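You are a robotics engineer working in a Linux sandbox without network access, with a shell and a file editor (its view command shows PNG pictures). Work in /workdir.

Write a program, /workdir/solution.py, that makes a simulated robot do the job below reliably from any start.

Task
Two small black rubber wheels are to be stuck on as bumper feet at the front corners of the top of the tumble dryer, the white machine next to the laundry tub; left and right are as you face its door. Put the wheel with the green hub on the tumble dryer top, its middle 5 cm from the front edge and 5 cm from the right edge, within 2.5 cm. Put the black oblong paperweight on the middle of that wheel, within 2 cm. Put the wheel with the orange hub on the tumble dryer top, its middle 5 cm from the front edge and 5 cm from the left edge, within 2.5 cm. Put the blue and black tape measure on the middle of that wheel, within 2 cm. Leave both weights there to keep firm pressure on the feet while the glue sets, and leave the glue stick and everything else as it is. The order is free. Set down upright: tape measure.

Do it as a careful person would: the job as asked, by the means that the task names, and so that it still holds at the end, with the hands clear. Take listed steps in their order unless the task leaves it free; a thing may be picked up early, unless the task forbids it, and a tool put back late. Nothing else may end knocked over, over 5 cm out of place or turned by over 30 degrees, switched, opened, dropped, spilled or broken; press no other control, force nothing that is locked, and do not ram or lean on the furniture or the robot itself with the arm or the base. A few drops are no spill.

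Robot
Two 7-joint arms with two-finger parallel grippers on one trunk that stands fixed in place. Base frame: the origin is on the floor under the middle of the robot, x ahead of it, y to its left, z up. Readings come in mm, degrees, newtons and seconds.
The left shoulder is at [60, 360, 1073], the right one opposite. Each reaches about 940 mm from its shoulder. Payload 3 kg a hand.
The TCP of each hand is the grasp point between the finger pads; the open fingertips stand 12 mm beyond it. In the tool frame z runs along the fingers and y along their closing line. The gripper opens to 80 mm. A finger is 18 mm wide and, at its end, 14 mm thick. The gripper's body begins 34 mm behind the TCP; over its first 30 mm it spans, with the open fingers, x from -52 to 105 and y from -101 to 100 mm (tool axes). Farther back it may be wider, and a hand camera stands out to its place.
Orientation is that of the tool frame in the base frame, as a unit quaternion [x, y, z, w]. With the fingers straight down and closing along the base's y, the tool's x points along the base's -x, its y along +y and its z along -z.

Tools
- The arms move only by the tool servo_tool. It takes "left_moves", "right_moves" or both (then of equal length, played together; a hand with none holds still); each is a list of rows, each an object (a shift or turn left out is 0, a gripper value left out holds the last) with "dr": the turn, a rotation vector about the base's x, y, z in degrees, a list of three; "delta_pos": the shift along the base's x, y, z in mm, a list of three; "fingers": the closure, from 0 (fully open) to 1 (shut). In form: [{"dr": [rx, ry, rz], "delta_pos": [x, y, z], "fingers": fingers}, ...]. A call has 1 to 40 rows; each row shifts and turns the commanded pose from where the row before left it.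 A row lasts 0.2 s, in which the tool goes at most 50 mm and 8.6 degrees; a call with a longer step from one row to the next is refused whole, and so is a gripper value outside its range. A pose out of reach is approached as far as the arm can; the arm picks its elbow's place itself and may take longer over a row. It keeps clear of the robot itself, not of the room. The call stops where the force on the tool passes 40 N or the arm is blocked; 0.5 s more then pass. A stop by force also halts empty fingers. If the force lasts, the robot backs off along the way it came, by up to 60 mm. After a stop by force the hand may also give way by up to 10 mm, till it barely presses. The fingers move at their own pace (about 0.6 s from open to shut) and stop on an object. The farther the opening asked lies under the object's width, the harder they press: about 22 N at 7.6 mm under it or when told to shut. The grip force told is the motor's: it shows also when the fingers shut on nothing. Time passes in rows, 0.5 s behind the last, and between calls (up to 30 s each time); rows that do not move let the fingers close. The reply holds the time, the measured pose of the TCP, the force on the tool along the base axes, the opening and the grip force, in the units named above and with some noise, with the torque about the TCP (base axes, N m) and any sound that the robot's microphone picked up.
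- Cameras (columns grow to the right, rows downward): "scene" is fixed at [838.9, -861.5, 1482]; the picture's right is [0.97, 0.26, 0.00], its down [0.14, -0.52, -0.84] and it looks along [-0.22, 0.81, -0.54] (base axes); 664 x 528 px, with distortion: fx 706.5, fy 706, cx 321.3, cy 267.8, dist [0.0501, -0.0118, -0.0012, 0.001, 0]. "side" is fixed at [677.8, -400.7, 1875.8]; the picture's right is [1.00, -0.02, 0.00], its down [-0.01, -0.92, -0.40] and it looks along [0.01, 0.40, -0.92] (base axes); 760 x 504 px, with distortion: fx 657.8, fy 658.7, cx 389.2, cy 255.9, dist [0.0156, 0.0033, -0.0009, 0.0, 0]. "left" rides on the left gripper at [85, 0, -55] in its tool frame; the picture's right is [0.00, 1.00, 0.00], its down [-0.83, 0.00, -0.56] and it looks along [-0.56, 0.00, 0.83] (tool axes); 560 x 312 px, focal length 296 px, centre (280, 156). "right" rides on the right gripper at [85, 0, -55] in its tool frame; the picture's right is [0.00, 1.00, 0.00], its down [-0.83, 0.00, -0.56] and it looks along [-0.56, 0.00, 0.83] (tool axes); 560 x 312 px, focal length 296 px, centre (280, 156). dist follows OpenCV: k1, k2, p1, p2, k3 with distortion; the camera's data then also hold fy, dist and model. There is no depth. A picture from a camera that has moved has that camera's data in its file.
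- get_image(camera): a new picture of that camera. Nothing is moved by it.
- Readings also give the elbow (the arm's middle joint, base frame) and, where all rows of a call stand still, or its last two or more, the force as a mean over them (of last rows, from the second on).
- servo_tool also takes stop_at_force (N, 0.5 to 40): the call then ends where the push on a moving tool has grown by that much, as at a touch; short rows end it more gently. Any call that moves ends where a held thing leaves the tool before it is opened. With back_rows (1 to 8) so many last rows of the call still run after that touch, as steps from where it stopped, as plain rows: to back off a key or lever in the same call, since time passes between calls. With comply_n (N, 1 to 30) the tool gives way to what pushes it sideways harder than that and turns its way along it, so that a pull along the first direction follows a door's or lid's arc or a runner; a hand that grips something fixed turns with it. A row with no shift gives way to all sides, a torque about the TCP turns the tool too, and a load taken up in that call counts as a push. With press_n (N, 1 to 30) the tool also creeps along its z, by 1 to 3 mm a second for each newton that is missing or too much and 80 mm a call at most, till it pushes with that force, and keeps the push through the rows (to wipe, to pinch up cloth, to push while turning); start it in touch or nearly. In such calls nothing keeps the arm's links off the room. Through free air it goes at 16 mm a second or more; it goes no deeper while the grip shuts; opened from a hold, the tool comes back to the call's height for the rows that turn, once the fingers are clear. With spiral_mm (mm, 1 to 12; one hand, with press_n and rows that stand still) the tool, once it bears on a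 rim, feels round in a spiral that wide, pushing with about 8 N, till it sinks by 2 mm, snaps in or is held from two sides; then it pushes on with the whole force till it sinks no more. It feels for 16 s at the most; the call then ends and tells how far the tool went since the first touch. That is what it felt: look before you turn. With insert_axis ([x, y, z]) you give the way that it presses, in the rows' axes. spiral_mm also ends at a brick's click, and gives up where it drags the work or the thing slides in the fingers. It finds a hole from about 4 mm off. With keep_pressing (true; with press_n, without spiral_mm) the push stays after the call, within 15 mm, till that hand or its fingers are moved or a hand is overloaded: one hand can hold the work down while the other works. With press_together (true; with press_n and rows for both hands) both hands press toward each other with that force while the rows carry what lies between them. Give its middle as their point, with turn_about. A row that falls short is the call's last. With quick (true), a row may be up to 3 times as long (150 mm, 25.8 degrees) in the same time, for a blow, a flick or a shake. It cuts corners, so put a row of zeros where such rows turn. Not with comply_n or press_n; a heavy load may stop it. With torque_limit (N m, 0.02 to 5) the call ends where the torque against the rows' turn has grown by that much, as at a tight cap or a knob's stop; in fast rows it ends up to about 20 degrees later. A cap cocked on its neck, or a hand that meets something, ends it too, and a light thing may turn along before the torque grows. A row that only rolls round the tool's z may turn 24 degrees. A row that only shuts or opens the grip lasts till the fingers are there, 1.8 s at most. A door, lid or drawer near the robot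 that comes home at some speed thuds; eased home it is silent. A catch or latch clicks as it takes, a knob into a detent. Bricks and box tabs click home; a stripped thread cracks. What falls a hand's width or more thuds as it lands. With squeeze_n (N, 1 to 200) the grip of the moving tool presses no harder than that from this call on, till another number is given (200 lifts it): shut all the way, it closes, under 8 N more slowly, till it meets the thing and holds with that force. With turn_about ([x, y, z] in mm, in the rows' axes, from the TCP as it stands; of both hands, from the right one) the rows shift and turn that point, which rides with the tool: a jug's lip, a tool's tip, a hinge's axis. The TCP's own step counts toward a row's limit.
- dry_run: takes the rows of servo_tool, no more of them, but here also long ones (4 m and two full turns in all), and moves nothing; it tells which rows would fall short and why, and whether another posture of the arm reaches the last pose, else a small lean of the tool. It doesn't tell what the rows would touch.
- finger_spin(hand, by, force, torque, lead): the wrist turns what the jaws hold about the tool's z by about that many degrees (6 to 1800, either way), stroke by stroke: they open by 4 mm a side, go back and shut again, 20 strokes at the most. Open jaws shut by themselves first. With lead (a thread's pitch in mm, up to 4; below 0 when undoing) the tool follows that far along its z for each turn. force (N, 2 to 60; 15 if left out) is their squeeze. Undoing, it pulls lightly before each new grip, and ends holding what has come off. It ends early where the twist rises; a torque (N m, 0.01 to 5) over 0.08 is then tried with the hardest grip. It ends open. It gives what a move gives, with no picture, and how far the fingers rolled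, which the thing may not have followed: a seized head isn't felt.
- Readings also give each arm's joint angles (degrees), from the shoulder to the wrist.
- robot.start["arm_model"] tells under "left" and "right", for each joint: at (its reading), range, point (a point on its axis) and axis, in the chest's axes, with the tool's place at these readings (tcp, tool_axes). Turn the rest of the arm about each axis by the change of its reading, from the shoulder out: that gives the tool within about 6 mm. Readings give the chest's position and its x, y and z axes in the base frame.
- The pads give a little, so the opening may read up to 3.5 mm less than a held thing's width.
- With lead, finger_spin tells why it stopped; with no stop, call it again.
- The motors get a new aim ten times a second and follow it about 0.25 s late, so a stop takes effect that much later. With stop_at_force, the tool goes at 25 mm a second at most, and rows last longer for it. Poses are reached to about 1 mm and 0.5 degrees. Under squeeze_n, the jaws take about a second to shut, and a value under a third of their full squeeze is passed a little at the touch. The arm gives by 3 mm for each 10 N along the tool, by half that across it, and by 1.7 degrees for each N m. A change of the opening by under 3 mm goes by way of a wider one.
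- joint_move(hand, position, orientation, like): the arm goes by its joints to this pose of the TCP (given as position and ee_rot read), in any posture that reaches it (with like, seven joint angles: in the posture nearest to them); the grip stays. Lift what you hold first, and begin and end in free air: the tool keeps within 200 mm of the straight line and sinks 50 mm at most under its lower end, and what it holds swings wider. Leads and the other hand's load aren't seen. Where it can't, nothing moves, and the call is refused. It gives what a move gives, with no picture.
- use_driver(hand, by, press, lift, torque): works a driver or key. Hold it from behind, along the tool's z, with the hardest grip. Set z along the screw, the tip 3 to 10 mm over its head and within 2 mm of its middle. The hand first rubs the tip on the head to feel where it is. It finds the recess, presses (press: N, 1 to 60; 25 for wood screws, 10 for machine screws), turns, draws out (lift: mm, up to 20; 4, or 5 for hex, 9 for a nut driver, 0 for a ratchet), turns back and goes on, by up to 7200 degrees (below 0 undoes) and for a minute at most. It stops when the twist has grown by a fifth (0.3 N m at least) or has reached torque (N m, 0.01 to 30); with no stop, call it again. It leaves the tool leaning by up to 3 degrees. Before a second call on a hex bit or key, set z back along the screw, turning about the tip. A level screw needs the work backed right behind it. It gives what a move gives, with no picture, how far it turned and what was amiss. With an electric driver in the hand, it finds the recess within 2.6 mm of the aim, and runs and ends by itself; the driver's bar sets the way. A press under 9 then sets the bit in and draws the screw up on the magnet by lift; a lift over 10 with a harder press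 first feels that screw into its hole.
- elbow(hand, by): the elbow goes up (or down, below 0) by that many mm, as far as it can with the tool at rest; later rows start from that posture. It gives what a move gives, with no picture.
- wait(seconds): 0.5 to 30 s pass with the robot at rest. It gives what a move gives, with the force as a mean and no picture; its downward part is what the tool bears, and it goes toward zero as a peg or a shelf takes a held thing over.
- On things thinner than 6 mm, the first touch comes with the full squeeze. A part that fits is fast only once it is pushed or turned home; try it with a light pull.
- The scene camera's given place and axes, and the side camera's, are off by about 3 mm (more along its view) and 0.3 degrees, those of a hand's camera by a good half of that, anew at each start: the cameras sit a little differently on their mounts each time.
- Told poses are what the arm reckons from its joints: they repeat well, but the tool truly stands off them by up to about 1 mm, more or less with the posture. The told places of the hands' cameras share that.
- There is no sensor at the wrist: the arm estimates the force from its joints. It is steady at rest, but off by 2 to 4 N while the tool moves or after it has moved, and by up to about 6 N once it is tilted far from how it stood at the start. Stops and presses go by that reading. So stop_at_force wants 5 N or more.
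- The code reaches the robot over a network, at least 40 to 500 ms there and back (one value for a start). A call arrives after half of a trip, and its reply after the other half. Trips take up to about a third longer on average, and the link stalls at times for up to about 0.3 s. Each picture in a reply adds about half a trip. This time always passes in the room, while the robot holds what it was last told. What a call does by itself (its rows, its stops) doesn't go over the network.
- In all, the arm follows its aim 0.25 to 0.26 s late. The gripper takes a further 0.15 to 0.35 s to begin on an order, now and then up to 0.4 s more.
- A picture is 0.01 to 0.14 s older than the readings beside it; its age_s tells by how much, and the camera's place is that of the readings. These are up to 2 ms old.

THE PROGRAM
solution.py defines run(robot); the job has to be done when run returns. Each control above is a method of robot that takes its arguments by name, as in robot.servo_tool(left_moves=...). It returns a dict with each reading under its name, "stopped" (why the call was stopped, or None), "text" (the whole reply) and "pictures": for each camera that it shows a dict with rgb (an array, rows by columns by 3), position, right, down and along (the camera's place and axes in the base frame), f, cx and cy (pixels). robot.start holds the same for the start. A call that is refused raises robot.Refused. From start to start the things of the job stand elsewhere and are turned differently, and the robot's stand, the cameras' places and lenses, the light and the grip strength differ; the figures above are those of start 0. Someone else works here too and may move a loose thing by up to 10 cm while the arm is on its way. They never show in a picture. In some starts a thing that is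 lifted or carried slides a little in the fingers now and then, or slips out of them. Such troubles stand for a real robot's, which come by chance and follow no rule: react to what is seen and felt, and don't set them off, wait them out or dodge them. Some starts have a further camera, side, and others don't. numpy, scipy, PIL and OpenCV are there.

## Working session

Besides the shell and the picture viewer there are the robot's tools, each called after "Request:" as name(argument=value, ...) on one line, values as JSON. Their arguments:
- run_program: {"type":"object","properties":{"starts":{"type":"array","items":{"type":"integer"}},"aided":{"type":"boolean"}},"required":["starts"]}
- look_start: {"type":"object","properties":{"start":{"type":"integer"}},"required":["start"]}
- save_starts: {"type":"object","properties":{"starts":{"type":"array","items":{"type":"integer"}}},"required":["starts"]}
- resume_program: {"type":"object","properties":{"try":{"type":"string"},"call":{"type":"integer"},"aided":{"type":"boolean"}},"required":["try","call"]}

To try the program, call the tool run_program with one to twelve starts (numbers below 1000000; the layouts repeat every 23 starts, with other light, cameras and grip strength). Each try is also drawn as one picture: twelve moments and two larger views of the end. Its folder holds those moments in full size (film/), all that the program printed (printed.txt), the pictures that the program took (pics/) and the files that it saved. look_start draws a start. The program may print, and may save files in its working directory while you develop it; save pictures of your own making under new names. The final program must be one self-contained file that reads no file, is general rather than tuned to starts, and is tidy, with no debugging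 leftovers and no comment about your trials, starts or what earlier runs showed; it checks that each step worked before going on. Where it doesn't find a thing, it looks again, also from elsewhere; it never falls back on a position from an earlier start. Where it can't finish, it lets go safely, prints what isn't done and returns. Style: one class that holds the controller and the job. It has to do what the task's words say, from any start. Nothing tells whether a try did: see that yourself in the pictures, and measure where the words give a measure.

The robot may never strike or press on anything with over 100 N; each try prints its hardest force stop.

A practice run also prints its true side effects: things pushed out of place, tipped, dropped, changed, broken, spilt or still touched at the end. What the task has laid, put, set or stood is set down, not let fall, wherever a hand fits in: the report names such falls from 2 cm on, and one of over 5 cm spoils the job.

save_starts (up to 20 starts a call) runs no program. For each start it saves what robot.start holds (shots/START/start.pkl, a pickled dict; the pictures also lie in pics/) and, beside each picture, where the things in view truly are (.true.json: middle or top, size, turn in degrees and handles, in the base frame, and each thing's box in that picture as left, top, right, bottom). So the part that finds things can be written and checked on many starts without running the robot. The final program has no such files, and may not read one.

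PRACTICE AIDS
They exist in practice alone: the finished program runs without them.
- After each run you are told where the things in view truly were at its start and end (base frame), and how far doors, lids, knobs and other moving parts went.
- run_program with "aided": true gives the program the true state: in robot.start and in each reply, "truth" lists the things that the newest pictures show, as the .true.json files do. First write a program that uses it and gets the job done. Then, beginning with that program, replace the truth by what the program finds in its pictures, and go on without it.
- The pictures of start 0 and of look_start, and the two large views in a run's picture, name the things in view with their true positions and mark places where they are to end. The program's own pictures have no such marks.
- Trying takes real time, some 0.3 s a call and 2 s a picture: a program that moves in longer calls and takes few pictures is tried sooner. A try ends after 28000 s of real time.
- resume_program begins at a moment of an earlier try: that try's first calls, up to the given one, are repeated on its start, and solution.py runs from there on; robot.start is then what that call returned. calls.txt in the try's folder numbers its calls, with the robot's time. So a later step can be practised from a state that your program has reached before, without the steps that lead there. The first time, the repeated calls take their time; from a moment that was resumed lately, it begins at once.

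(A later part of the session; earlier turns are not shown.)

View /workdir/runs/013_start110/film.png

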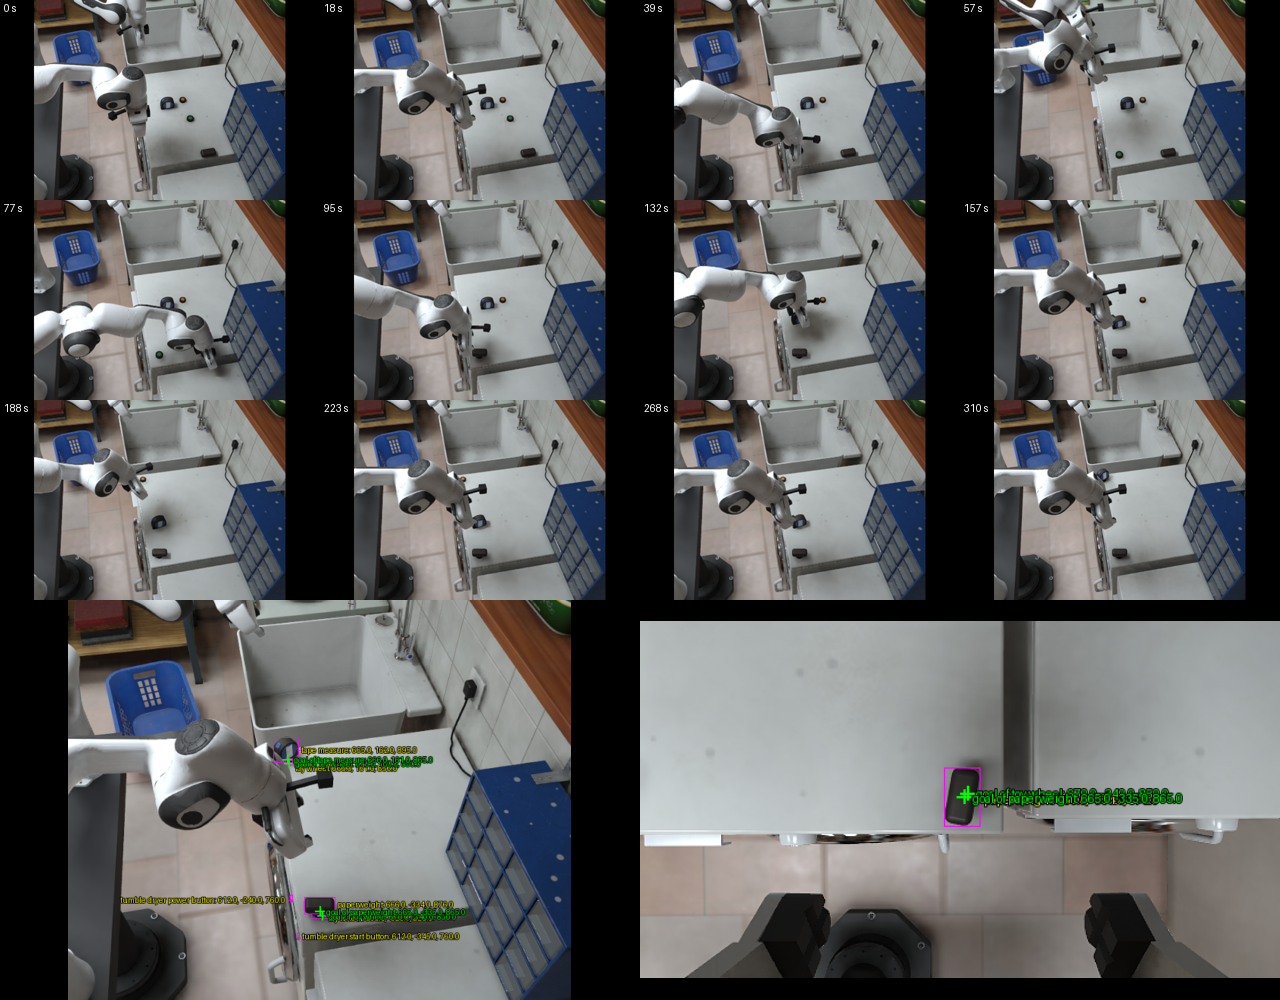

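Request:
run_program(starts=[112,113,114,115,116,117,118,119,120,121,122,124])

```text
start 112: the program ran to its end; ended at 249 s after 140 calls; force stops 0; side effects: none; picture: runs/014_start112/film.png
truly, at the start (base frame, mm): toy wheel middle [626.0, -122.0, 856.0], turned -108.0 degrees; tumble dryer top top [853.0, -40.0, 850.0], turned -90.0 degrees; paperweight middle [807.0, -224.0, 864.0], turned -180.0 degrees; toy wheel middle [626.0, 44.0, 856.0], turned 113.0 degrees; tape measure middle [863.0, 199.0, 883.0], turned 180.0 degrees; tumble dryer water tank middle [636.0, 149.0, 768.0], slid to 0.0 (shut 0.0, open 200.0); tumble dryer start button middle [562.0, -295.0, 760.0], slid to -0.0 (shut 0.0, open 2.0); tumble dryer power button middle [562.0, -190.0, 760.0], slid to -0.0 (shut 0.0, open 2.0); tumble dryer program dial middle [554.0, -35.0, 776.0], turned to -0.0 degrees (shut 0.0, open 315.0)
truly, at the end (base frame, mm): toy wheel middle [615.0, -286.0, 856.0], turned -127.0 degrees; tumble dryer top top [853.0, -40.0, 850.0], turned -90.0 degrees; paperweight middle [613.0, -288.0, 876.0], turned -180.0 degrees; toy wheel middle [617.0, 208.0, 856.0], turned 123.0 degrees; tape measure middle [619.0, 207.0, 895.0], turned 170.0 degrees; top second pocket finds cabinet drawer middle [1035.0, -331.0, 1101.0], slid to 0.0 (shut 0.0, open 125.0); top left pocket finds cabinet drawer middle [1035.0, -234.0, 1101.0], slid to 0.0 (shut 0.0, open 125.0); top third pocket finds cabinet drawer middle [1035.0, -428.0, 1101.0], slid to 0.0 (shut 0.0, open 125.0); second second pocket finds cabinet drawer middle [1035.0, -331.0, 1028.0], slid to 0.0 (shut 0.0, open 125.0); second left pocket finds cabinet drawer middle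 [1035.0, -234.0, 1028.0], slid to 0.0 (shut 0.0, open 125.0)
truly, parts that move: tumble dryer water tank slides from 0 (shut) to 200 (open) mm: 0 at the start, 0 to 0 on the way, 0 at the end; tumble dryer start button slides from 0 (shut) to 2 (open) mm: -0 at the start, -0 to -0 on the way, -0 at the end; tumble dryer power button slides from 0 (shut) to 2 (open) mm: -0 at the start, -0 to -0 on the way, -0 at the end; tumble dryer program dial turns from 0 (shut) to 315 (open) degrees: -0 at the start, -0 to -0 on the way, -0 at the end; top second pocket finds cabinet drawer slides from 0 (shut) to 125 (open) mm: 0 at the start, 0 to 0 on the way, 0 at the end; top left pocket finds cabinet drawer slides from 0 (shut) to 125 (open) mm: 0 at the start, 0 to 0 on the way, 0 at the end; top third pocket finds cabinet drawer slides from 0 (shut) to 125 (open) mm: 0 at the start, 0 to 0 on the way, 0 at the end; second second pocket finds cabinet drawer slides from 0 (shut) to 125 (open) mm: 0 at the start, 0 to 0 on the way, 0 at the end
The green wheel is not where it was.
Both feet are in place and weighted.

start 113: the program ran to its end; ended at 250 s after 148 calls; force stops 0; side effects: none; picture: runs/014_start113/film.png
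truly, at the start (base frame, mm): toy wheel middle [725.0, -85.0, 856.0], turned -25.0 degrees; tumble dryer top top [903.0, -40.0, 850.0], turned -90.0 degrees; paperweight middle [884.0, -84.0, 864.0], turned -180.0 degrees; toy wheel middle [717.0, 34.0, 856.0], turned -93.0 degrees; tape measure middle [655.0, 141.0, 883.0], turned 180.0 degrees; tumble dryer power button middle [612.0, -190.0, 760.0], slid to -0.0 (shut 0.0, open 2.0); tumble dryer start button middle [612.0, -295.0, 760.0], slid to -0.0 (shut 0.0, open 2.0); tumble dryer water tank middle [686.0, 149.0, 768.0], slid to 0.0 (shut 0.0, open 200.0); tumble dryer program dial middle [604.0, -35.0, 776.0], turned to -0.0 degrees (shut 0.0, open 315.0)
truly, at the end (base frame, mm): toy wheel middle [666.0, -287.0, 856.0], turned -34.0 degrees; tumble dryer top top [903.0, -40.0, 850.0], turned -90.0 degrees; paperweight middle [667.0, -287.0, 876.0], turned 129.0 degrees; toy wheel middle [663.0, 207.0, 856.0], turned -84.0 degrees; tape measure middle [662.0, 206.0, 895.0], turned 170.0 degrees; tumble dryer start button middle [612.0, -295.0, 760.0], slid to -0.0 (shut 0.0, open 2.0)
truly, parts that move: tumble dryer power button slides from 0 (shut) to 2 (open) mm: -0 at the start, -0 to -0 on the way, -0 at the end; tumble dryer start button slides from 0 (shut) to 2 (open) mm: -0 at the start, -0 to -0 on the way, -0 at the end; tumble dryer water tank slides from 0 (shut) to 200 (open) mm: 0 at the start, 0 to 0 on the way, 0 at the end; tumble dryer program dial turns from 0 (shut) to 315 (open) degrees: -0 at the start, -0 to -0 on the way, -0 at the end; top left pocket finds cabinet drawer slides from 0 (shut) to 125 (open) mm: 0 at the start, 0 to 0 on the way, 0 at the end; second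 left pocket finds cabinet drawer slides from 0 (shut) to 125 (open) mm: 0 at the start, 0 to 0 on the way, 0 at the end; top second pocket finds cabinet drawer slides from 0 (shut) to 125 (open) mm: 0 at the start, 0 to 0 on the way, 0 at the end; second second pocket finds cabinet drawer slides from 0 (shut) to 125 (open) mm: 0 at the start, 0 to 0 on the way, 0 at the end
Both feet are in place and weighted.

start 114: the program ran to its end; ended at 253 s after 148 calls; force stops 0; side effects: none; picture: runs/014_start114/film.png
truly, at the start (base frame, mm): toy wheel middle [909.0, -118.0, 856.0], turned 18.0 degrees; tumble dryer top top [903.0, -40.0, 850.0], turned -90.0 degrees; paperweight middle [916.0, -236.0, 864.0], turned -180.0 degrees; toy wheel middle [894.0, -3.0, 856.0], turned -74.0 degrees; tape measure middle [816.0, 84.0, 883.0], turned 180.0 degrees; tumble dryer start button middle [612.0, -295.0, 760.0], slid to -0.0 (shut 0.0, open 2.0); tumble dryer power button middle [612.0, -190.0, 760.0], slid to -0.0 (shut 0.0, open 2.0); tumble dryer water tank middle [686.0, 149.0, 768.0], slid to 0.0 (shut 0.0, open 200.0); tumble dryer program dial middle [604.0, -35.0, 776.0], turned to -0.0 degrees (shut 0.0, open 315.0)
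truly, at the end (base frame, mm): toy wheel middle [666.0, -290.0, 856.0], turned -22.0 degrees; tumble dryer top top [903.0, -40.0, 850.0], turned -90.0 degrees; paperweight middle [665.0, -290.0, 876.0], turned 130.0 degrees; toy wheel middle [661.0, 210.0, 856.0], turned -93.0 degrees; tape measure middle [660.0, 212.0, 895.0], turned 170.0 degrees
truly, parts that move: tumble dryer start button slides from 0 (shut) to 2 (open) mm: -0 at the start, -0 to -0 on the way, -0 at the end; tumble dryer power button slides from 0 (shut) to 2 (open) mm: -0 at the start, -0 to -0 on the way, -0 at the end; tumble dryer water tank slides from 0 (shut) to 200 (open) mm: 0 at the start, 0 to 0 on the way, 0 at the end; tumble dryer program dial turns from 0 (shut) to 315 (open) degrees: -0 at the start, -0 to -0 on the way, -0 at the end; top left pocket finds cabinet drawer slides from 0 (shut) to 125 (open) mm: 0 at the start, 0 to 0 on the way, 0 at the end; second left pocket finds cabinet drawer slides from 0 (shut) to 125 (open) mm: 0 at the start, 0 to 0 on the way, 0 at the end; top second pocket finds cabinet drawer slides from 0 (shut) to 125 (open) mm: 0 at the start, 0 to 0 on the way, 0 at the end; second second pocket finds cabinet drawer slides from 0 (shut) to 125 (open) mm: 0 at the start, 0 to 0 on the way, 0 at the end
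Both feet are in place and weighted.

start 115: the program ran to its end; ended at 250 s after 146 calls; force stops 0; side effects: none; picture: runs/014_start115/film.png
truly, at the start (base frame, mm): toy wheel middle [735.0, -86.0, 856.0], turned -21.0 degrees; tumble dryer top top [903.0, -40.0, 850.0], turned -90.0 degrees; paperweight middle [915.0, -253.0, 864.0], turned -180.0 degrees; toy wheel middle [712.0, 25.0, 856.0], turned 114.0 degrees; tape measure middle [779.0, 103.0, 883.0], turned 180.0 degrees; tumble dryer start button middle [612.0, -295.0, 760.0], slid to -0.0 (shut 0.0, open 2.0); tumble dryer power button middle [612.0, -190.0, 760.0], slid to -0.0 (shut 0.0, open 2.0); tumble dryer water tank middle [686.0, 149.0, 768.0], slid to 0.0 (shut 0.0, open 200.0); tumble dryer program dial middle [604.0, -35.0, 776.0], turned to -0.0 degrees (shut 0.0, open 315.0); washing machine soap drawer middle [715.0, -494.0, 770.0], slid to 0.0 (shut 0.0, open 200.0)
truly, at the end (base frame, mm): toy wheel middle [663.0, -284.0, 856.0], turned -30.0 degrees; tumble dryer top top [903.0, -40.0, 850.0], turned -90.0 degrees; paperweight middle [664.0, -284.0, 876.0], turned 130.0 degrees; toy wheel middle [669.0, 208.0, 856.0], turned 96.0 degrees; tape measure middle [669.0, 208.0, 895.0], turned 169.0 degrees; tumble dryer start button middle [612.0, -295.0, 760.0], slid to -0.0 (shut 0.0, open 2.0)
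truly, parts that move: tumble dryer start button slides from 0 (shut) to 2 (open) mm: -0 at the start, -0 to -0 on the way, -0 at the end; tumble dryer power button slides from 0 (shut) to 2 (open) mm: -0 at the start, -0 to -0 on the way, -0 at the end; tumble dryer water tank slides from 0 (shut) to 200 (open) mm: 0 at the start, 0 to 0 on the way, 0 at the end; tumble dryer program dial turns from 0 (shut) to 315 (open) degrees: -0 at the start, -0 to -0 on the way, -0 at the end; washing machine soap drawer slides from 0 (shut) to 200 (open) mm: 0 at the start, 0 to 0 on the way, 0 at the end; top left pocket finds cabinet drawer slides from 0 (shut) to 125 (open) mm: 0 at the start, 0 to 0 on the way, 0 at the end; second left pocket finds cabinet drawer slides from 0 (shut) to 125 (open) mm: 0 at the start, 0 to 0 on the way, 0 at the end; top second pocket finds cabinet drawer slides from 0 (shut) to 125 (open) mm: 0 at the start, 0 to 0 on the way, 0 at the end
The fingers did not close on the orange wheel.
Both feet are in place and weighted.

start 116: the program ran to its end; ended at 203 s after 122 calls; force stops 0; side effects: none; picture: runs/014_start116/film.png
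truly, at the start (base frame, mm): toy wheel middle [636.0, -82.0, 856.0], turned 109.0 degrees; tumble dryer top top [903.0, 10.0, 850.0], turned -90.0 degrees; paperweight middle [830.0, -164.0, 864.0], turned -180.0 degrees; toy wheel middle [646.0, 88.0, 856.0], turned -145.0 degrees; tape measure middle [905.0, 264.0, 883.0], turned 180.0 degrees; tumble dryer water tank middle [686.0, 199.0, 768.0], slid to 0.0 (shut 0.0, open 200.0); tumble dryer start button middle [612.0, -245.0, 760.0], slid to -0.0 (shut 0.0, open 2.0); tumble dryer power button middle [612.0, -140.0, 760.0], slid to -0.0 (shut 0.0, open 2.0); tumble dryer program dial middle [604.0, 15.0, 776.0], turned to -0.0 degrees (shut 0.0, open 315.0); washing machine soap drawer middle [715.0, -444.0, 770.0], slid to 0.0 (shut 0.0, open 200.0)
truly, at the end (base frame, mm): toy wheel middle [669.0, -237.0, 856.0], turned 89.0 degrees; tumble dryer top top [903.0, 10.0, 850.0], turned -90.0 degrees; paperweight middle [672.0, -235.0, 876.0], turned -180.0 degrees; toy wheel middle [665.0, 259.0, 856.0], turned -135.0 degrees; tape measure middle [667.0, 260.0, 895.0], turned -180.0 degrees
truly, parts that move: tumble dryer water tank slides from 0 (shut) to 200 (open) mm: 0 at the start, 0 to 0 on the way, 0 at the end; tumble dryer start button slides from 0 (shut) to 2 (open) mm: -0 at the start, -0 to -0 on the way, -0 at the end; tumble dryer power button slides from 0 (shut) to 2 (open) mm: -0 at the start, -0 to -0 on the way, -0 at the end; tumble dryer program dial turns from 0 (shut) to 315 (open) degrees: -0 at the start, -0 to -0 on the way, -0 at the end; washing machine soap drawer slides from 0 (shut) to 200 (open) mm: 0 at the start, 0 to 0 on the way, 0 at the end; top left pocket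 finds cabinet drawer slides from 0 (shut) to 125 (open) mm: 0 at the start, 0 to 0 on the way, 0 at the end; top second pocket finds cabinet drawer slides from 0 (shut) to 125 (open) mm: 0 at the start, 0 to 0 on the way, 0 at the end; second left pocket finds cabinet drawer slides from 0 (shut) to 125 (open) mm: 0 at the start, 0 to 0 on the way, 0 at the end
Both feet are in place and weighted.

start 117: the program ran to its end; ended at 274 s after 170 calls; force stops 0; side effects: none; picture: runs/014_start117/film.png
truly, at the start (base frame, mm): toy wheel middle [786.0, -28.0, 856.0], turned 105.0 degrees; tumble dryer top top [903.0, 10.0, 850.0], turned -90.0 degrees; paperweight middle [794.0, -261.0, 864.0], turned -180.0 degrees; toy wheel middle [787.0, 107.0, 856.0], turned 60.0 degrees; tape measure middle [840.0, 165.0, 883.0], turned 180.0 degrees; tumble dryer water tank middle [686.0, 199.0, 768.0], slid to 0.0 (shut 0.0, open 200.0); tumble dryer program dial middle [604.0, 15.0, 776.0], turned to -0.0 degrees (shut 0.0, open 315.0); tumble dryer start button middle [612.0, -245.0, 760.0], slid to -0.0 (shut 0.0, open 2.0); tumble dryer power button middle [612.0, -140.0, 760.0], slid to -0.0 (shut 0.0, open 2.0)
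truly, at the end (base frame, mm): toy wheel middle [666.0, -237.0, 856.0], turned 86.0 degrees; tumble dryer top top [903.0, 10.0, 850.0], turned -90.0 degrees; paperweight middle [664.0, -232.0, 876.0], turned -180.0 degrees; toy wheel middle [668.0, 259.0, 856.0], turned 71.0 degrees; tape measure middle [668.0, 260.0, 895.0], turned -180.0 degrees
truly, parts that move: tumble dryer water tank slides from 0 (shut) to 200 (open) mm: 0 at the start, 0 to 0 on the way, 0 at the end; tumble dryer program dial turns from 0 (shut) to 315 (open) degrees: -0 at the start, -0 to -0 on the way, -0 at the end; tumble dryer start button slides from 0 (shut) to 2 (open) mm: -0 at the start, -0 to -0 on the way, -0 at the end; tumble dryer power button slides from 0 (shut) to 2 (open) mm: -0 at the start, -0 to -0 on the way, -0 at the end; top left pocket finds cabinet drawer slides from 0 (shut) to 125 (open) mm: 0 at the start, 0 to 0 on the way, 0 at the end; top second pocket finds cabinet drawer slides from 0 (shut) to 125 (open) mm: 0 at the start, 0 to 0 on the way, 0 at the end; second left pocket finds cabinet drawer slides from 0 (shut) to 125 (open) mm: 0 at the start, 0 to 0 on the way, 0 at the end; second second pocket finds cabinet drawer slides from 0 (shut) to 125 (open) mm: 0 at the start, 0 to 0 on the way, 0 at the end
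The paperweight slipped out of the fingers.
The orange wheel slipped out of the fingers.
Both feet are in place and weighted.

start 118: the program ran to its end; ended at 227 s after 140 calls; force stops 0; side effects: none; picture: runs/014_start118/film.png
truly, at the start (base frame, mm): toy wheel middle [703.0, -77.0, 856.0], turned 176.0 degrees; tumble dryer top top [953.0, -40.0, 850.0], turned -90.0 degrees; paperweight middle [784.0, -201.0, 864.0], turned -180.0 degrees; toy wheel middle [687.0, 40.0, 856.0], turned 90.0 degrees; tape measure middle [838.0, 151.0, 883.0], turned 180.0 degrees; tumble dryer water tank middle [736.0, 148.0, 768.0], slid to 0.0 (shut 0.0, open 200.0); tumble dryer power button middle [662.0, -190.0, 760.0], slid to -0.0 (shut 0.0, open 2.0); tumble dryer start button middle [662.0, -295.0, 760.0], slid to -0.0 (shut 0.0, open 2.0); tumble dryer program dial middle [654.0, -35.0, 776.0], turned to -0.0 degrees (shut 0.0, open 315.0)
truly, at the end (base frame, mm): toy wheel middle [716.0, -289.0, 856.0], turned -171.0 degrees; tumble dryer top top [953.0, -40.0, 850.0], turned -90.0 degrees; paperweight middle [716.0, -289.0, 876.0], turned 180.0 degrees; toy wheel middle [716.0, 208.0, 856.0], turned 110.0 degrees; tape measure middle [715.0, 205.0, 895.0], turned 170.0 degrees
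truly, parts that move: tumble dryer water tank slides from 0 (shut) to 200 (open) mm: 0 at the start, 0 to 0 on the way, 0 at the end; tumble dryer power button slides from 0 (shut) to 2 (open) mm: -0 at the start, -0 to -0 on the way, -0 at the end; tumble dryer start button slides from 0 (shut) to 2 (open) mm: -0 at the start, -0 to -0 on the way, -0 at the end; tumble dryer program dial turns from 0 (shut) to 315 (open) degrees: -0 at the start, -0 to -0 on the way, -0 at the end; tumble dryer door turns from 0 (shut) to 130 (open) degrees: 0 at the start, 0 to 0 on the way, 0 at the end; washing machine soap drawer slides from 0 (shut) to 200 (open) mm: 0 at the start, 0 to 0 on the way, 0 at the end; third left pocket finds cabinet drawer slides from 0 (shut) to 125 (open) mm: 0 at the start, 0 to 0 on the way, 0 at the end; bottom left pocket finds cabinet drawer slides from 0 (shut) to 125 (open) mm: 0 at the start, 0 to 0 on the way, 0 at the end
The green wheel is not where it was.
Both feet are in place and weighted.

start 119: the program ran to its end; ended at 301 s after 171 calls; force stops 0; side effects: none; picture: runs/014_start119/film.png
truly, at the start (base frame, mm): toy wheel middle [734.0, -70.0, 856.0], turned 5.0 degrees; tumble dryer top top [853.0, 10.0, 850.0], turned -90.0 degrees; paperweight middle [917.0, -11.0, 864.0], turned -180.0 degrees; toy wheel middle [729.0, 108.0, 856.0], turned 18.0 degrees; tape measure middle [845.0, 239.0, 883.0], turned 180.0 degrees; tumble dryer start button middle [562.0, -245.0, 760.0], slid to -0.0 (shut 0.0, open 2.0); tumble dryer power button middle [562.0, -140.0, 760.0], slid to -0.0 (shut 0.0, open 2.0); tumble dryer program dial middle [554.0, 15.0, 776.0], turned to -0.0 degrees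 (shut 0.0, open 315.0); washing machine soap drawer middle [665.0, -444.0, 770.0], slid to 0.0 (shut 0.0, open 200.0); tumble dryer water tank middle [636.0, 198.0, 768.0], slid to 0.0 (shut 0.0, open 200.0)
truly, at the end (base frame, mm): toy wheel middle [619.0, -236.0, 856.0], turned -9.0 degrees; tumble dryer top top [853.0, 10.0, 850.0], turned -90.0 degrees; paperweight middle [619.0, -236.0, 876.0], turned 150.0 degrees; toy wheel middle [616.0, 258.0, 856.0], turned 29.0 degrees; tape measure middle [617.0, 256.0, 895.0], turned 180.0 degrees; top second pocket finds cabinet drawer middle [1035.0, -282.0, 1101.0], slid to 0.0 (shut 0.0, open 125.0); top third pocket finds cabinet drawer middle [1035.0, -379.0, 1101.0], slid to 0.0 (shut 0.0, open 125.0); top left pocket finds cabinet drawer middle [1035.0, -185.0, 1101.0], slid to 0.0 (shut 0.0, open 125.0); top right pocket finds cabinet drawer middle [1035.0, -476.0, 1101.0], slid to 0.0 (shut 0.0, open 125.0); second second pocket finds cabinet drawer middle [1035.0, -282.0, 1028.0], slid to 0.0 (shut 0.0, open 125.0); second third pocket finds cabinet drawer middle [1035.0, -379.0, 1028.0], slid to 0.0 (shut 0.0, open 125.0); washing machine soap drawer middle [665.0, -444.0, 770.0], slid to 0.0 (shut 0.0, open 200.0)
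truly, parts that move: tumble dryer start button slides from 0 (shut) to 2 (open) mm: -0 at the start, -0 to -0 on the way, -0 at the end; tumble dryer power button slides from 0 (shut) to 2 (open) mm: -0 at the start, -0 to -0 on the way, -0 at the end; tumble dryer program dial turns from 0 (shut) to 315 (open) degrees: -0 at the start, -0 to -0 on the way, -0 at the end; washing machine soap drawer slides from 0 (shut) to 200 (open) mm: 0 at the start, 0 to 0 on the way, 0 at the end; tumble dryer water tank slides from 0 (shut) to 200 (open) mm: 0 at the start, 0 to 0 on the way, 0 at the end; top second pocket finds cabinet drawer slides from 0 (shut) to 125 (open) mm: 0 at the start, 0 to 0 on the way, 0 at the end; top third pocket finds cabinet drawer slides from 0 (shut) to 125 (open) mm: 0 at the start, 0 to 0 on the way, 0 at the end; top left pocket finds cabinet drawer slides from 0 (shut) to 125 (open) mm: 0 at the start, 0 to 0 on the way, 0 at the end
The paperweight slipped out of the fingers.
Both feet are in place and weighted.

start 120: the program ran to its end; ended at 191 s after 122 calls; force stops 0; side effects: none; picture: runs/014_start120/film.png
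truly, at the start (base frame, mm): toy wheel middle [748.0, -107.0, 856.0], turned -135.0 degrees; tumble dryer top top [903.0, -40.0, 850.0], turned -90.0 degrees; paperweight middle [844.0, -94.0, 864.0], turned -180.0 degrees; toy wheel middle [731.0, 55.0, 856.0], turned -48.0 degrees; tape measure middle [808.0, 135.0, 883.0], turned 180.0 degrees; tumble dryer start button middle [612.0, -295.0, 760.0], slid to -0.0 (shut 0.0, open 2.0); tumble dryer power button middle [612.0, -190.0, 760.0], slid to -0.0 (shut 0.0, open 2.0); tumble dryer program dial middle [604.0, -35.0, 776.0], turned to -0.0 degrees (shut 0.0, open 315.0); tumble dryer water tank middle [686.0, 148.0, 768.0], slid to 0.0 (shut 0.0, open 200.0); washing machine soap drawer middle [715.0, -494.0, 770.0], slid to 0.0 (shut 0.0, open 200.0)
truly, at the end (base frame, mm): toy wheel middle [665.0, -285.0, 856.0], turned -145.0 degrees; tumble dryer top top [903.0, -40.0, 850.0], turned -90.0 degrees; paperweight middle [664.0, -287.0, 876.0], turned -180.0 degrees; toy wheel middle [667.0, 210.0, 856.0], turned -58.0 degrees; tape measure middle [668.0, 212.0, 895.0], turned 170.0 degrees
truly, parts that move: tumble dryer start button slides from 0 (shut) to 2 (open) mm: -0 at the start, -0 to -0 on the way, -0 at the end; tumble dryer power button slides from 0 (shut) to 2 (open) mm: -0 at the start, -0 to -0 on the way, -0 at the end; tumble dryer program dial turns from 0 (shut) to 315 (open) degrees: -0 at the start, -0 to -0 on the way, -0 at the end; tumble dryer water tank slides from 0 (shut) to 200 (open) mm: 0 at the start, 0 to 0 on the way, 0 at the end; washing machine soap drawer slides from 0 (shut) to 200 (open) mm: 0 at the start, 0 to 0 on the way, 0 at the end; top left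 pocket finds cabinet drawer slides from 0 (shut) to 125 (open) mm: 0 at the start, 0 to 0 on the way, 0 at the end; second left pocket finds cabinet drawer slides from 0 (shut) to 125 (open) mm: 0 at the start, 0 to 0 on the way, 0 at the end; second second pocket finds cabinet drawer slides from 0 (shut) to 125 (open) mm: 0 at the start, 0 to 0 on the way, 0 at the end
Both feet are in place and weighted.

start 121: the program ran to its end; ended at 245 s after 142 calls; force stops 0; side effects: none; picture: runs/014_start121/film.png
truly, at the start (base frame, mm): toy wheel middle [861.0, -93.0, 856.0], turned 133.0 degrees; tumble dryer top top [903.0, -40.0, 850.0], turned -90.0 degrees; paperweight middle [819.0, -242.0, 864.0], turned -180.0 degrees; toy wheel middle [849.0, 7.0, 856.0], turned 139.0 degrees; tape measure middle [865.0, 101.0, 883.0], turned 180.0 degrees; tumble dryer water tank middle [686.0, 149.0, 768.0], slid to 0.0 (shut 0.0, open 200.0); tumble dryer start button middle [612.0, -295.0, 760.0], slid to -0.0 (shut 0.0, open 2.0); tumble dryer power button middle [612.0, -190.0, 760.0], slid to -0.0 (shut 0.0, open 2.0); tumble dryer program dial middle [604.0, -35.0, 776.0], turned to -0.0 degrees (shut 0.0, open 315.0); washing machine soap drawer middle [715.0, -494.0, 770.0], slid to 0.0 (shut 0.0, open 200.0)
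truly, at the end (base frame, mm): toy wheel middle [669.0, -284.0, 856.0], turned 83.0 degrees; tumble dryer top top [903.0, -40.0, 850.0], turned -90.0 degrees; paperweight middle [671.0, -281.0, 876.0], turned 140.0 degrees; toy wheel middle [667.0, 211.0, 856.0], turned 139.0 degrees; tape measure middle [668.0, 211.0, 895.0], turned -180.0 degrees
truly, parts that move: tumble dryer water tank slides from 0 (shut) to 200 (open) mm: 0 at the start, 0 to 0 on the way, 0 at the end; tumble dryer start button slides from 0 (shut) to 2 (open) mm: -0 at the start, -0 to -0 on the way, -0 at the end; tumble dryer power button slides from 0 (shut) to 2 (open) mm: -0 at the start, -0 to -0 on the way, -0 at the end; tumble dryer program dial turns from 0 (shut) to 315 (open) degrees: -0 at the start, -0 to -0 on the way, -0 at the end; washing machine soap drawer slides from 0 (shut) to 200 (open) mm: 0 at the start, 0 to 0 on the way, 0 at the end; top left pocket finds cabinet drawer slides from 0 (shut) to 125 (open) mm: 0 at the start, 0 to 0 on the way, 0 at the end; second left pocket finds cabinet drawer slides from 0 (shut) to 125 (open) mm: 0 at the start, 0 to 0 on the way, 0 at the end; top second pocket finds cabinet drawer slides from 0 (shut) to 125 (open) mm: 0 at the start, 0 to 0 on the way, 0 at the end
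The paperweight is not where it was.
Both feet are in place and weighted.

start 122: the program ran to its end; ended at 256 s after 147 calls; force stops 0; side effects: none; picture: runs/014_start122/film.png
truly, at the start (base frame, mm): toy wheel middle [702.0, -130.0, 856.0], turned -8.0 degrees; tumble dryer top top [953.0, -90.0, 850.0], turned -90.0 degrees; paperweight middle [738.0, -278.0, 864.0], turned -180.0 degrees; toy wheel middle [692.0, -3.0, 856.0], turned 115.0 degrees; tape measure middle [862.0, 137.0, 883.0], turned 180.0 degrees; tumble dryer water tank middle [736.0, 99.0, 768.0], slid to 0.0 (shut 0.0, open 200.0); tumble dryer start button middle [662.0, -345.0, 760.0], slid to -0.0 (shut 0.0, open 2.0); tumble dryer power button middle [662.0, -240.0, 760.0], slid to -0.0 (shut 0.0, open 2.0)
truly, at the end (base frame, mm): toy wheel middle [719.0, -339.0, 856.0], turned -28.0 degrees; tumble dryer top top [953.0, -90.0, 850.0], turned -90.0 degrees; paperweight middle [716.0, -340.0, 876.0], turned 180.0 degrees; toy wheel middle [709.0, 157.0, 856.0], turned 154.0 degrees; tape measure middle [706.0, 161.0, 895.0], turned 170.0 degrees
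truly, parts that move: tumble dryer water tank slides from 0 (shut) to 200 (open) mm: 0 at the start, 0 to 0 on the way, 0 at the end; tumble dryer start button slides from 0 (shut) to 2 (open) mm: -0 at the start, -0 to -0 on the way, -0 at the end; tumble dryer power button slides from 0 (shut) to 2 (open) mm: -0 at the start, -0 to -0 on the way, -0 at the end; tumble dryer program dial turns from 0 (shut) to 315 (open) degrees: -0 at the start, -0 to -0 on the way, -0 at the end; top left pocket finds cabinet drawer slides from 0 (shut) to 125 (open) mm: 0 at the start, 0 to 0 on the way, 0 at the end; tumble dryer door turns from 0 (shut) to 130 (open) degrees: 0 at the start, 0 to 0 on the way, 0 at the end; washing machine soap drawer slides from 0 (shut) to 200 (open) mm: 0 at the start, 0 to 0 on the way, 0 at the end; third left pocket finds cabinet drawer slides from 0 (shut) to 125 (open) mm: 0 at the start, 0 to 0 on the way, 0 at the end
Both feet are in place and weighted.

start 124: the program ran to its end; ended at 238 s after 146 calls; force stops 0; side effects: none; picture: runs/014_start124/film.png
truly, at the start (base frame, mm): toy wheel middle [723.0, -120.0, 856.0], turned -15.0 degrees; tumble dryer top top [853.0, -40.0, 850.0], turned -90.0 degrees; paperweight middle [903.0, -294.0, 864.0], turned -180.0 degrees; toy wheel middle [707.0, 25.0, 856.0], turned -54.0 degrees; tape measure middle [831.0, 219.0, 883.0], turned 180.0 degrees; tumble dryer power button middle [562.0, -190.0, 760.0], slid to -0.0 (shut 0.0, open 2.0); tumble dryer start button middle [562.0, -295.0, 760.0], slid to -0.0 (shut 0.0, open 2.0); tumble dryer program dial middle [554.0, -35.0, 776.0], turned to -0.0 degrees (shut 0.0, open 315.0); tumble dryer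 water tank middle [636.0, 148.0, 768.0], slid to 0.0 (shut 0.0, open 200.0)
truly, at the end (base frame, mm): toy wheel middle [616.0, -285.0, 856.0], turned -31.0 degrees; tumble dryer top top [853.0, -40.0, 850.0], turned -90.0 degrees; paperweight middle [615.0, -284.0, 876.0], turned 120.0 degrees; toy wheel middle [621.0, 208.0, 856.0], turned -44.0 degrees; tape measure middle [620.0, 207.0, 895.0], turned 170.0 degrees; top second pocket finds cabinet drawer middle [1035.0, -331.0, 1101.0], slid to 0.0 (shut 0.0, open 125.0); top left pocket finds cabinet drawer middle [1035.0, -234.0, 1101.0], slid to 0.0 (shut 0.0, open 125.0); top third pocket finds cabinet drawer middle [1035.0, -429.0, 1101.0], slid to 0.0 (shut 0.0, open 125.0); second second pocket finds cabinet drawer middle [1035.0, -331.0, 1028.0], slid to 0.0 (shut 0.0, open 125.0); second left pocket finds cabinet drawer middle [1035.0, -234.0, 1028.0], slid to 0.0 (shut 0.0, open 125.0)
truly, parts that move: tumble dryer power button slides from 0 (shut) to 2 (open) mm: -0 at the start, -0 to -0 on the way, -0 at the end; tumble dryer start button slides from 0 (shut) to 2 (open) mm: -0 at the start, -0 to -0 on the way, -0 at the end; tumble dryer program dial turns from 0 (shut) to 315 (open) degrees: -0 at the start, -0 to -0 on the way, -0 at the end; tumble dryer water tank slides from 0 (shut) to 200 (open) mm: 0 at the start, 0 to 0 on the way, 0 at the end; top second pocket finds cabinet drawer slides from 0 (shut) to 125 (open) mm: 0 at the start, 0 to 0 on the way, 0 at the end; top left pocket finds cabinet drawer slides from 0 (shut) to 125 (open) mm: 0 at the start, 0 to 0 on the way, 0 at the end; top third pocket finds cabinet drawer slides from 0 (shut) to 125 (open) mm: 0 at the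 start, 0 to 0 on the way, 0 at the end; second second pocket finds cabinet drawer slides from 0 (shut) to 125 (open) mm: 0 at the start, 0 to 0 on the way, 0 at the end
The green wheel slipped out of the fingers.
Both feet are in place and weighted.
```

```bash
cd /workdir && cat > meas.py <<'EOF'
import numpy as np
# start: dryer centre, green wheel, paperweight, orange wheel, tape (true end places from the reports)
R={100:(903,-90,666,-343,665,-343,668,163,670,163),101:(853,-40,616,-288,615,-290,617,208,617,210),
102:(853,-40,615,-286,613,-284,614,207,615,208),103:(903,10,670,-236,670,-233,668,257,669,258),
104:(853,-40,616,-286,616,-287,615,207,614,207),105:(853,-40,617,-285,617,-286,619,211,620,215),
106:(853,10,619,-239,619,-238,616,261,614,262),107:(953,-40,714,-286,716,-282,716,209,715,209),
108:(953,-40,717,-286,719,-286,712,209,712,208),109:(953,-40,714,-283,714,-278,713,210,714,213),
110:(903,-90,665,-335,666,-334,666,161,665,162),111:(903,10,669,-240,668,-244,668,259,668,257),
112:(853,-40,615,-286,613,-288,617,208,619,207),113:(903,-40,666,-287,667,-287,663,207,662,206),
114:(903,-40,666,-290,665,-290,661,210,660,212),115:(903,-40,663,-284,664,-284,669,208,669,208),
116:(903,10,669,-237,672,-235,665,259,667,260),117:(903,10,666,-237,664,-232,668,259,668,260),
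118:(953,-40,716,-289,716,-289,716,208,715,205),119:(853,10,619,-236,619,-236,616,258,617,256),
120:(903,-40,665,-285,664,-287,667,210,668,212),121:(903,-40,669,-284,671,-281,667,211,668,211),
122:(953,-90,719,-339,716,-340,709,157,706,161),124:(853,-40,616,-285,615,-284,621,208,620,207)}
E=[]
for s,r in R.items():
    c,g,p,o,t=np.array(r,float).reshape(5,2);n=np.linalg.norm
    E.append((n(g-c-(-233,-250)),n(o-c-(-233,250)),n(p-g),n(t-o)))
print(len(E),'max green, orange, paperweight, tape:',np.round(np.max(E,0),1),'mean',np.round(np.mean(E,0),1))
EOF
python meas.py; cat runs/01[34]_*/printed.txt | sort | uniq -c; grep -l slipped runs/01[34]_*/printed.txt | wc -l; for s in 013_start100 013_start111 014_start115; do echo == $s; ls runs/$s/pics | wc -l; done; head -c 2500 runs/013_start100/calls.txt; ls runs/013_start100/pics | head -40
```

```text
24 max green, orange, paperweight, tape: [ 9.2 11.4  5.4  5. ] mean [5.2 4.7 2.3 2. ]
     24 Both feet are in place and weighted.
      2 The fingers did not close on the green wheel.
      1 The fingers did not close on the orange wheel.
      5 The green wheel is not where it was.
      2 The green wheel slipped out of the fingers.
      1 The orange wheel slipped out of the fingers.
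      2 The paperweight is not where it was.
      8 The paperweight slipped out of the fingers.
      1 The tape measure has slid in the fingers.
      2 The tape measure slipped out of the fingers.
9
== 013_start100
108
== 013_start111
124
== 014_start115
108
1 5.8 s servo_tool
2 7.9 s servo_tool
3 8.0 s get_image
4 8.2 s get_image
5 10.2 s servo_tool
6 10.3 s get_image
7 10.4 s get_image
8 12.1 s servo_tool
9 12.2 s get_image
10 12.3 s get_image
11 20.2 s servo_tool
12 22.3 s servo_tool
13 22.3 s get_image
14 25.8 s servo_tool
15 25.9 s get_image
16 28.4 s servo_tool
17 30.8 s servo_tool
18 31.6 s servo_tool
19 33.2 s servo_tool
20 34.6 s servo_tool
21 36.4 s servo_tool
22 37.8 s servo_tool
23 39.8 s joint_move
24 41.6 s servo_tool
25 43.9 s servo_tool
26 44.0 s get_image
27 44.2 s get_image
28 46.2 s servo_tool
29 46.3 s get_image
30 46.4 s get_image
31 48.8 s servo_tool
32 48.9 s get_image
33 49.1 s get_image
34 55.1 s servo_tool
35 56.9 s servo_tool
36 56.9 s get_image
37 60.2 s servo_tool
38 60.3 s get_image
39 62.8 s servo_tool
40 65.1 s servo_tool
41 65.9 s servo_tool
42 67.6 s servo_tool
43 68.9 s servo_tool
44 70.9 s servo_tool
45 75.9 s servo_tool
46 77.1 s servo_tool
47 78.8 s servo_tool
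48 80.0 s servo_tool
49 82.0 s joint_move
50 83.7 s servo_tool
51 86.2 s servo_tool
52 86.2 s get_image
53 86.4 s get_image
54 88.5 s servo_tool
55 88.5 s get_image
56 88.7 s get_image
57 90.4 s servo_tool
58 90.7 s get_image
59 90.8 s get_image
60 98.0 s servo_tool
61 100.2 s servo_tool
62 100.3 s get_image
63 103.7 s servo_tool
64 103.8 s get_image
65 106.3 s servo_tool
66 108.1 s servo_tool
67 109.8 s servo_tool
68 111.0 s servo_tool
69 114.2 s servo_tool
70 118.2 s servo_tool
71 119.2 s servo_tool
72 119.2 s get_image
73 121.1 s servo_tool
74 123.6 s servo_tool
75 123.7 s get_image
76 125.0 s servo_tool
77 126.8 s servo_tool
78 127.9 s servo_tool
79 129.1 s joint_move
80 130.3 s servo_tool
81 132.8 s servo_tool
82 132.9 s get_image
83 133.1 s get_image
84 135.1 s servo_tool
85 135.2 s get_image
86 135.3 s get_image
87 137.8 s servo_tool
88 137.9 s get_image
89 138.0 s get_image
90 143.5 s servo_tool
91 146.5 s servo_tool
92 146.6 s get_image
93 149.8 s servo_tool
94 150.1 s get_image
95 152.8 s servo_tool
96 155.4 s servo_tool
97 156.2 s servo_tool
98 158.3 s servo_tool
99 159.5 s servo_tool
100 163.1 s servo_tool
101 168.3 s servo_tool
102 169.5 s servo_tool
103 171.2 s servo_tool
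104 172.7 s servo_tool
105 174.1 s joint_move
106 175.2 s servo_tool
107 177.6 s servo_tool
108 177.7 s get_image
109 177.8 s get_image
110 179.8 s servo_tool
111 179.9 s get_image
112 180.1 s get_image
113 182.5 s servo_tool
114 182.6 s get_image
115 182.7 s get_image
116 186.7 s servo_tool
117 188.7 s servo_tool
118 188.8 s get_image000_left.json
000_left.png
000_right.json
000_right.png
000_scene.json
000_scene.png
000_side.json
000_side.png
004_left.json
004_left.png
005_right.json
005_right.png
007_left.json
007_left.png
008_right.json
008_right.png
011_left.json
011_left.png
012_right.json
012_right.png
016_right.json
016_right.png
019_right.json
019_right.png
033_left.json
033_left.png
034_right.json
034_right.png
036_left.json
036_left.png
037_right.json
037_right.png
040_left.json
040_left.png
041_right.json
041_right.png
045_right.json
045_right.png
048_right.json
048_right.png
```

```bash
cd /workdir && python - <<'EOF'
import cv2,glob,numpy as np
rows=[]
for s in ['013_start100','013_start111','014_start115']:
    fs=sorted(glob.glob(f'runs/{s}/pics/*_left.png')+glob.glob(f'runs/{s}/pics/*_right.png'))
    print(s,[f.split('/')[-1][:-4] for f in fs])
EOF
```

```text
013_start100 ['000_left', '000_right', '004_left', '005_right', '007_left', '008_right', '011_left', '012_right', '016_right', '019_right', '033_left', '034_right', '036_left', '037_right', '040_left', '041_right', '045_right', '048_right', '065_left', '066_right', '069_left', '070_right', '072_left', '073_right', '077_right', '080_right', '090_right', '093_right', '102_left', '103_right', '105_left', '106_right', '108_left', '109_right', '113_left', '115_left', '132_left', '133_right', '135_left', '136_right', '139_left', '140_right', '143_left', '146_left', '155_left', '158_left', '166_left',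 '167_right', '169_left', '170_right', '172_left', '173_right']
013_start111 ['000_left', '000_right', '004_left', '005_right', '007_left', '008_right', '011_left', '012_right', '016_left', '019_left', '037_left', '038_right', '040_left', '041_right', '044_left', '045_right', '049_right', '052_right', '066_left', '067_right', '069_left', '070_right', '073_left', '074_right', '078_right', '081_right', '098_left', '099_right', '101_left', '102_right', '105_left', '106_right', '110_right', '112_right', '122_right', '125_right', '133_left', '134_right', '137_left', '138_right', '140_left', '141_right', '145_left', '147_left', '162_left', '163_right', '165_left', '166_right', '168_left', '169_right', '173_left', '175_left', '184_left', '188_left', '195_left', '196_right', '198_left', '199_right', '202_left', '203_right']
014_start115 ['000_left', '000_right', '004_left', '005_right', '007_left', '008_right', '011_left', '012_right', '016_right', '019_right', '037_left', '038_right', '041_left', '042_right', '044_left', '045_right', '049_left', '052_left', '066_left', '067_right', '069_left', '070_right', '073_left', '074_right', '078_right', '081_right', '100_left', '101_right', '103_left', '104_right', '107_left', '108_right', '112_left', '114_left', '124_left', '127_left', '135_left', '136_right', '138_left', '139_right', '142_left', '143_right', '147_right', '149_right', '158_right', '162_right', '170_left', '171_right', '173_left', '174_right', '176_left', '177_right']
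```

```bash
cd /workdir && python - <<'EOF'
import cv2,numpy as np
sets={'013_start100':['016_right','019_right','012_right','041_right'],'013_start111':['049_right','052_right','045_right','074_right'],'014_start115':['049_left','052_left','044_left','073_left']}
rows=[]
for s,fs in sets.items():
    ims=[]
    for f in fs:
        im=cv2.imread(f'runs/{s}/pics/{f}.png');im=cv2.resize(im,(420,234));cv2.putText(im,s[-3:]+' '+f,(4,16),0,0.5,(0,0,255),1);ims.append(im)
    rows.append(np.hstack(ims))
cv2.imwrite('notclosed.png',np.vstack(rows))
EOF
```

```text
(no output)
```

View /workdir/notclosed.png

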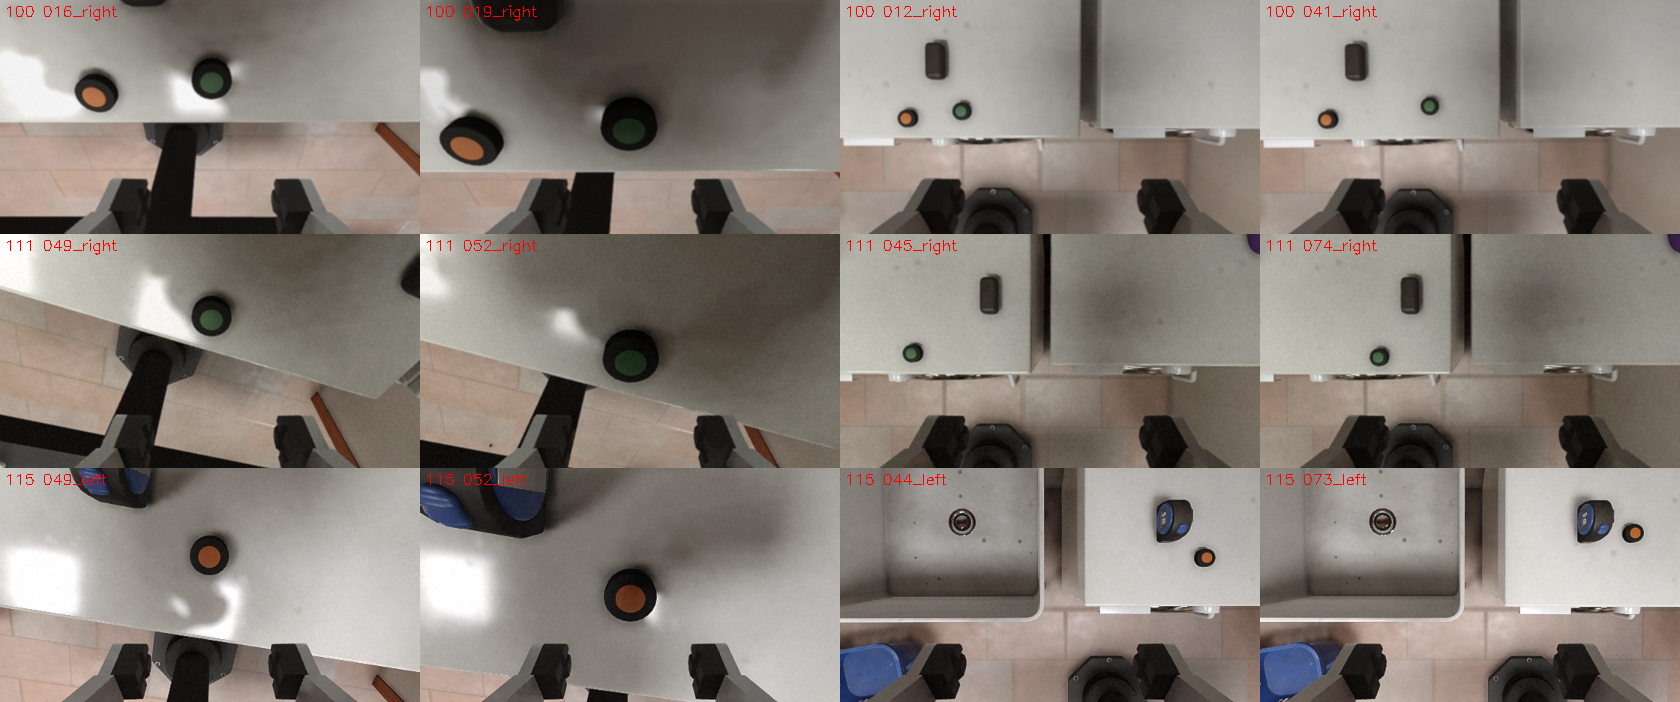

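```bash
cd /workdir && cmp solution.py runs/014_start124/solution.py && cmp solution.py runs/013_start100/solution.py && echo "final file = the one tried" && python - <<'EOF'
import ast,re
s=open('solution.py').read();t=ast.parse(s)
names=[n.name for n in ast.walk(t) if isinstance(n,(ast.FunctionDef,ast.ClassDef))]
names+=[x.id for n in t.body if isinstance(n,ast.Assign) for g in n.targets for x in ast.walk(g) if isinstance(x,ast.Name)]
names+=[a.asname or a.name for n in t.body if isinstance(n,(ast.Import,ast.ImportFrom)) for a in n.names]
print('unused:',[n for n in names if len(re.findall(r'\b'+n+r'\b',s))<2 and n!='__init__'])
print('classes:',[n.name for n in t.body if isinstance(n,ast.ClassDef)],'lines:',s.count('\n'),'longest:',max(map(len,s.split('\n'))))
EOF
grep -nE 'open\(|pickle|imwrite|imread|truth|np\.load|np\.save|TODO|debug' solution.py; grep -n '#' solution.py | cut -c1-150
```

```text
final file = the one tried
unused: []
classes: ['BumperFeetJob'] lines: 818 longest: 120
19:INSET = 50  # from a wheel's middle to the two edges of its corner
21:CARRY = 40  # a carried thing's height over the top
22:SKIM = 25  # a weight's height over the top on the last stretch to its wheel
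23:HOVER = 110  # distance along the fingers from which a grip is approached
24:BESIDE = 80  # how far from its wheel a carried weight stops for a last check
25:SLIDE = 8  # how far a weight may slide down in the fingers before it is taken anew
26:TOUCH = 7  # force in N that counts as contact
27:TOLERANCE = 12  # how far a thing may be seen off its place and count as done
31:# Viewpoints of the left hand, mirrored for the right one. The hands rest at REST.
36:# Where a thing may be put for a while, or a carry may go round by: distances from the front and left edges.
39:# Grid on which the pictures are laid over each other.
147:        self.level = None  # height of the dryer's top
148:        self.top = None  # its edges, each as a point and an outward direction
149:        self.things = {}  # wheels and weights as last seen
150:        self.fixtures = []  # what else stands on the top
151:        self.postures = {}  # joint angles of the arms at rest
155:    # ---------------------------------------------------------------- arms
215:    # -------------------------------------------------------------- seeing
309:        for _ in range(2):  # the second time square to each other, since the drawer and knobs stand out in front
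488:    # ------------------------------------------------------------ planning
680:    # ------------------------------------------------------------- the job
701:        elif self.lower(arm, move.grip[2] - 25 * is_wheel(thing)):  # beside a wheel the fingertips feel for the top
```

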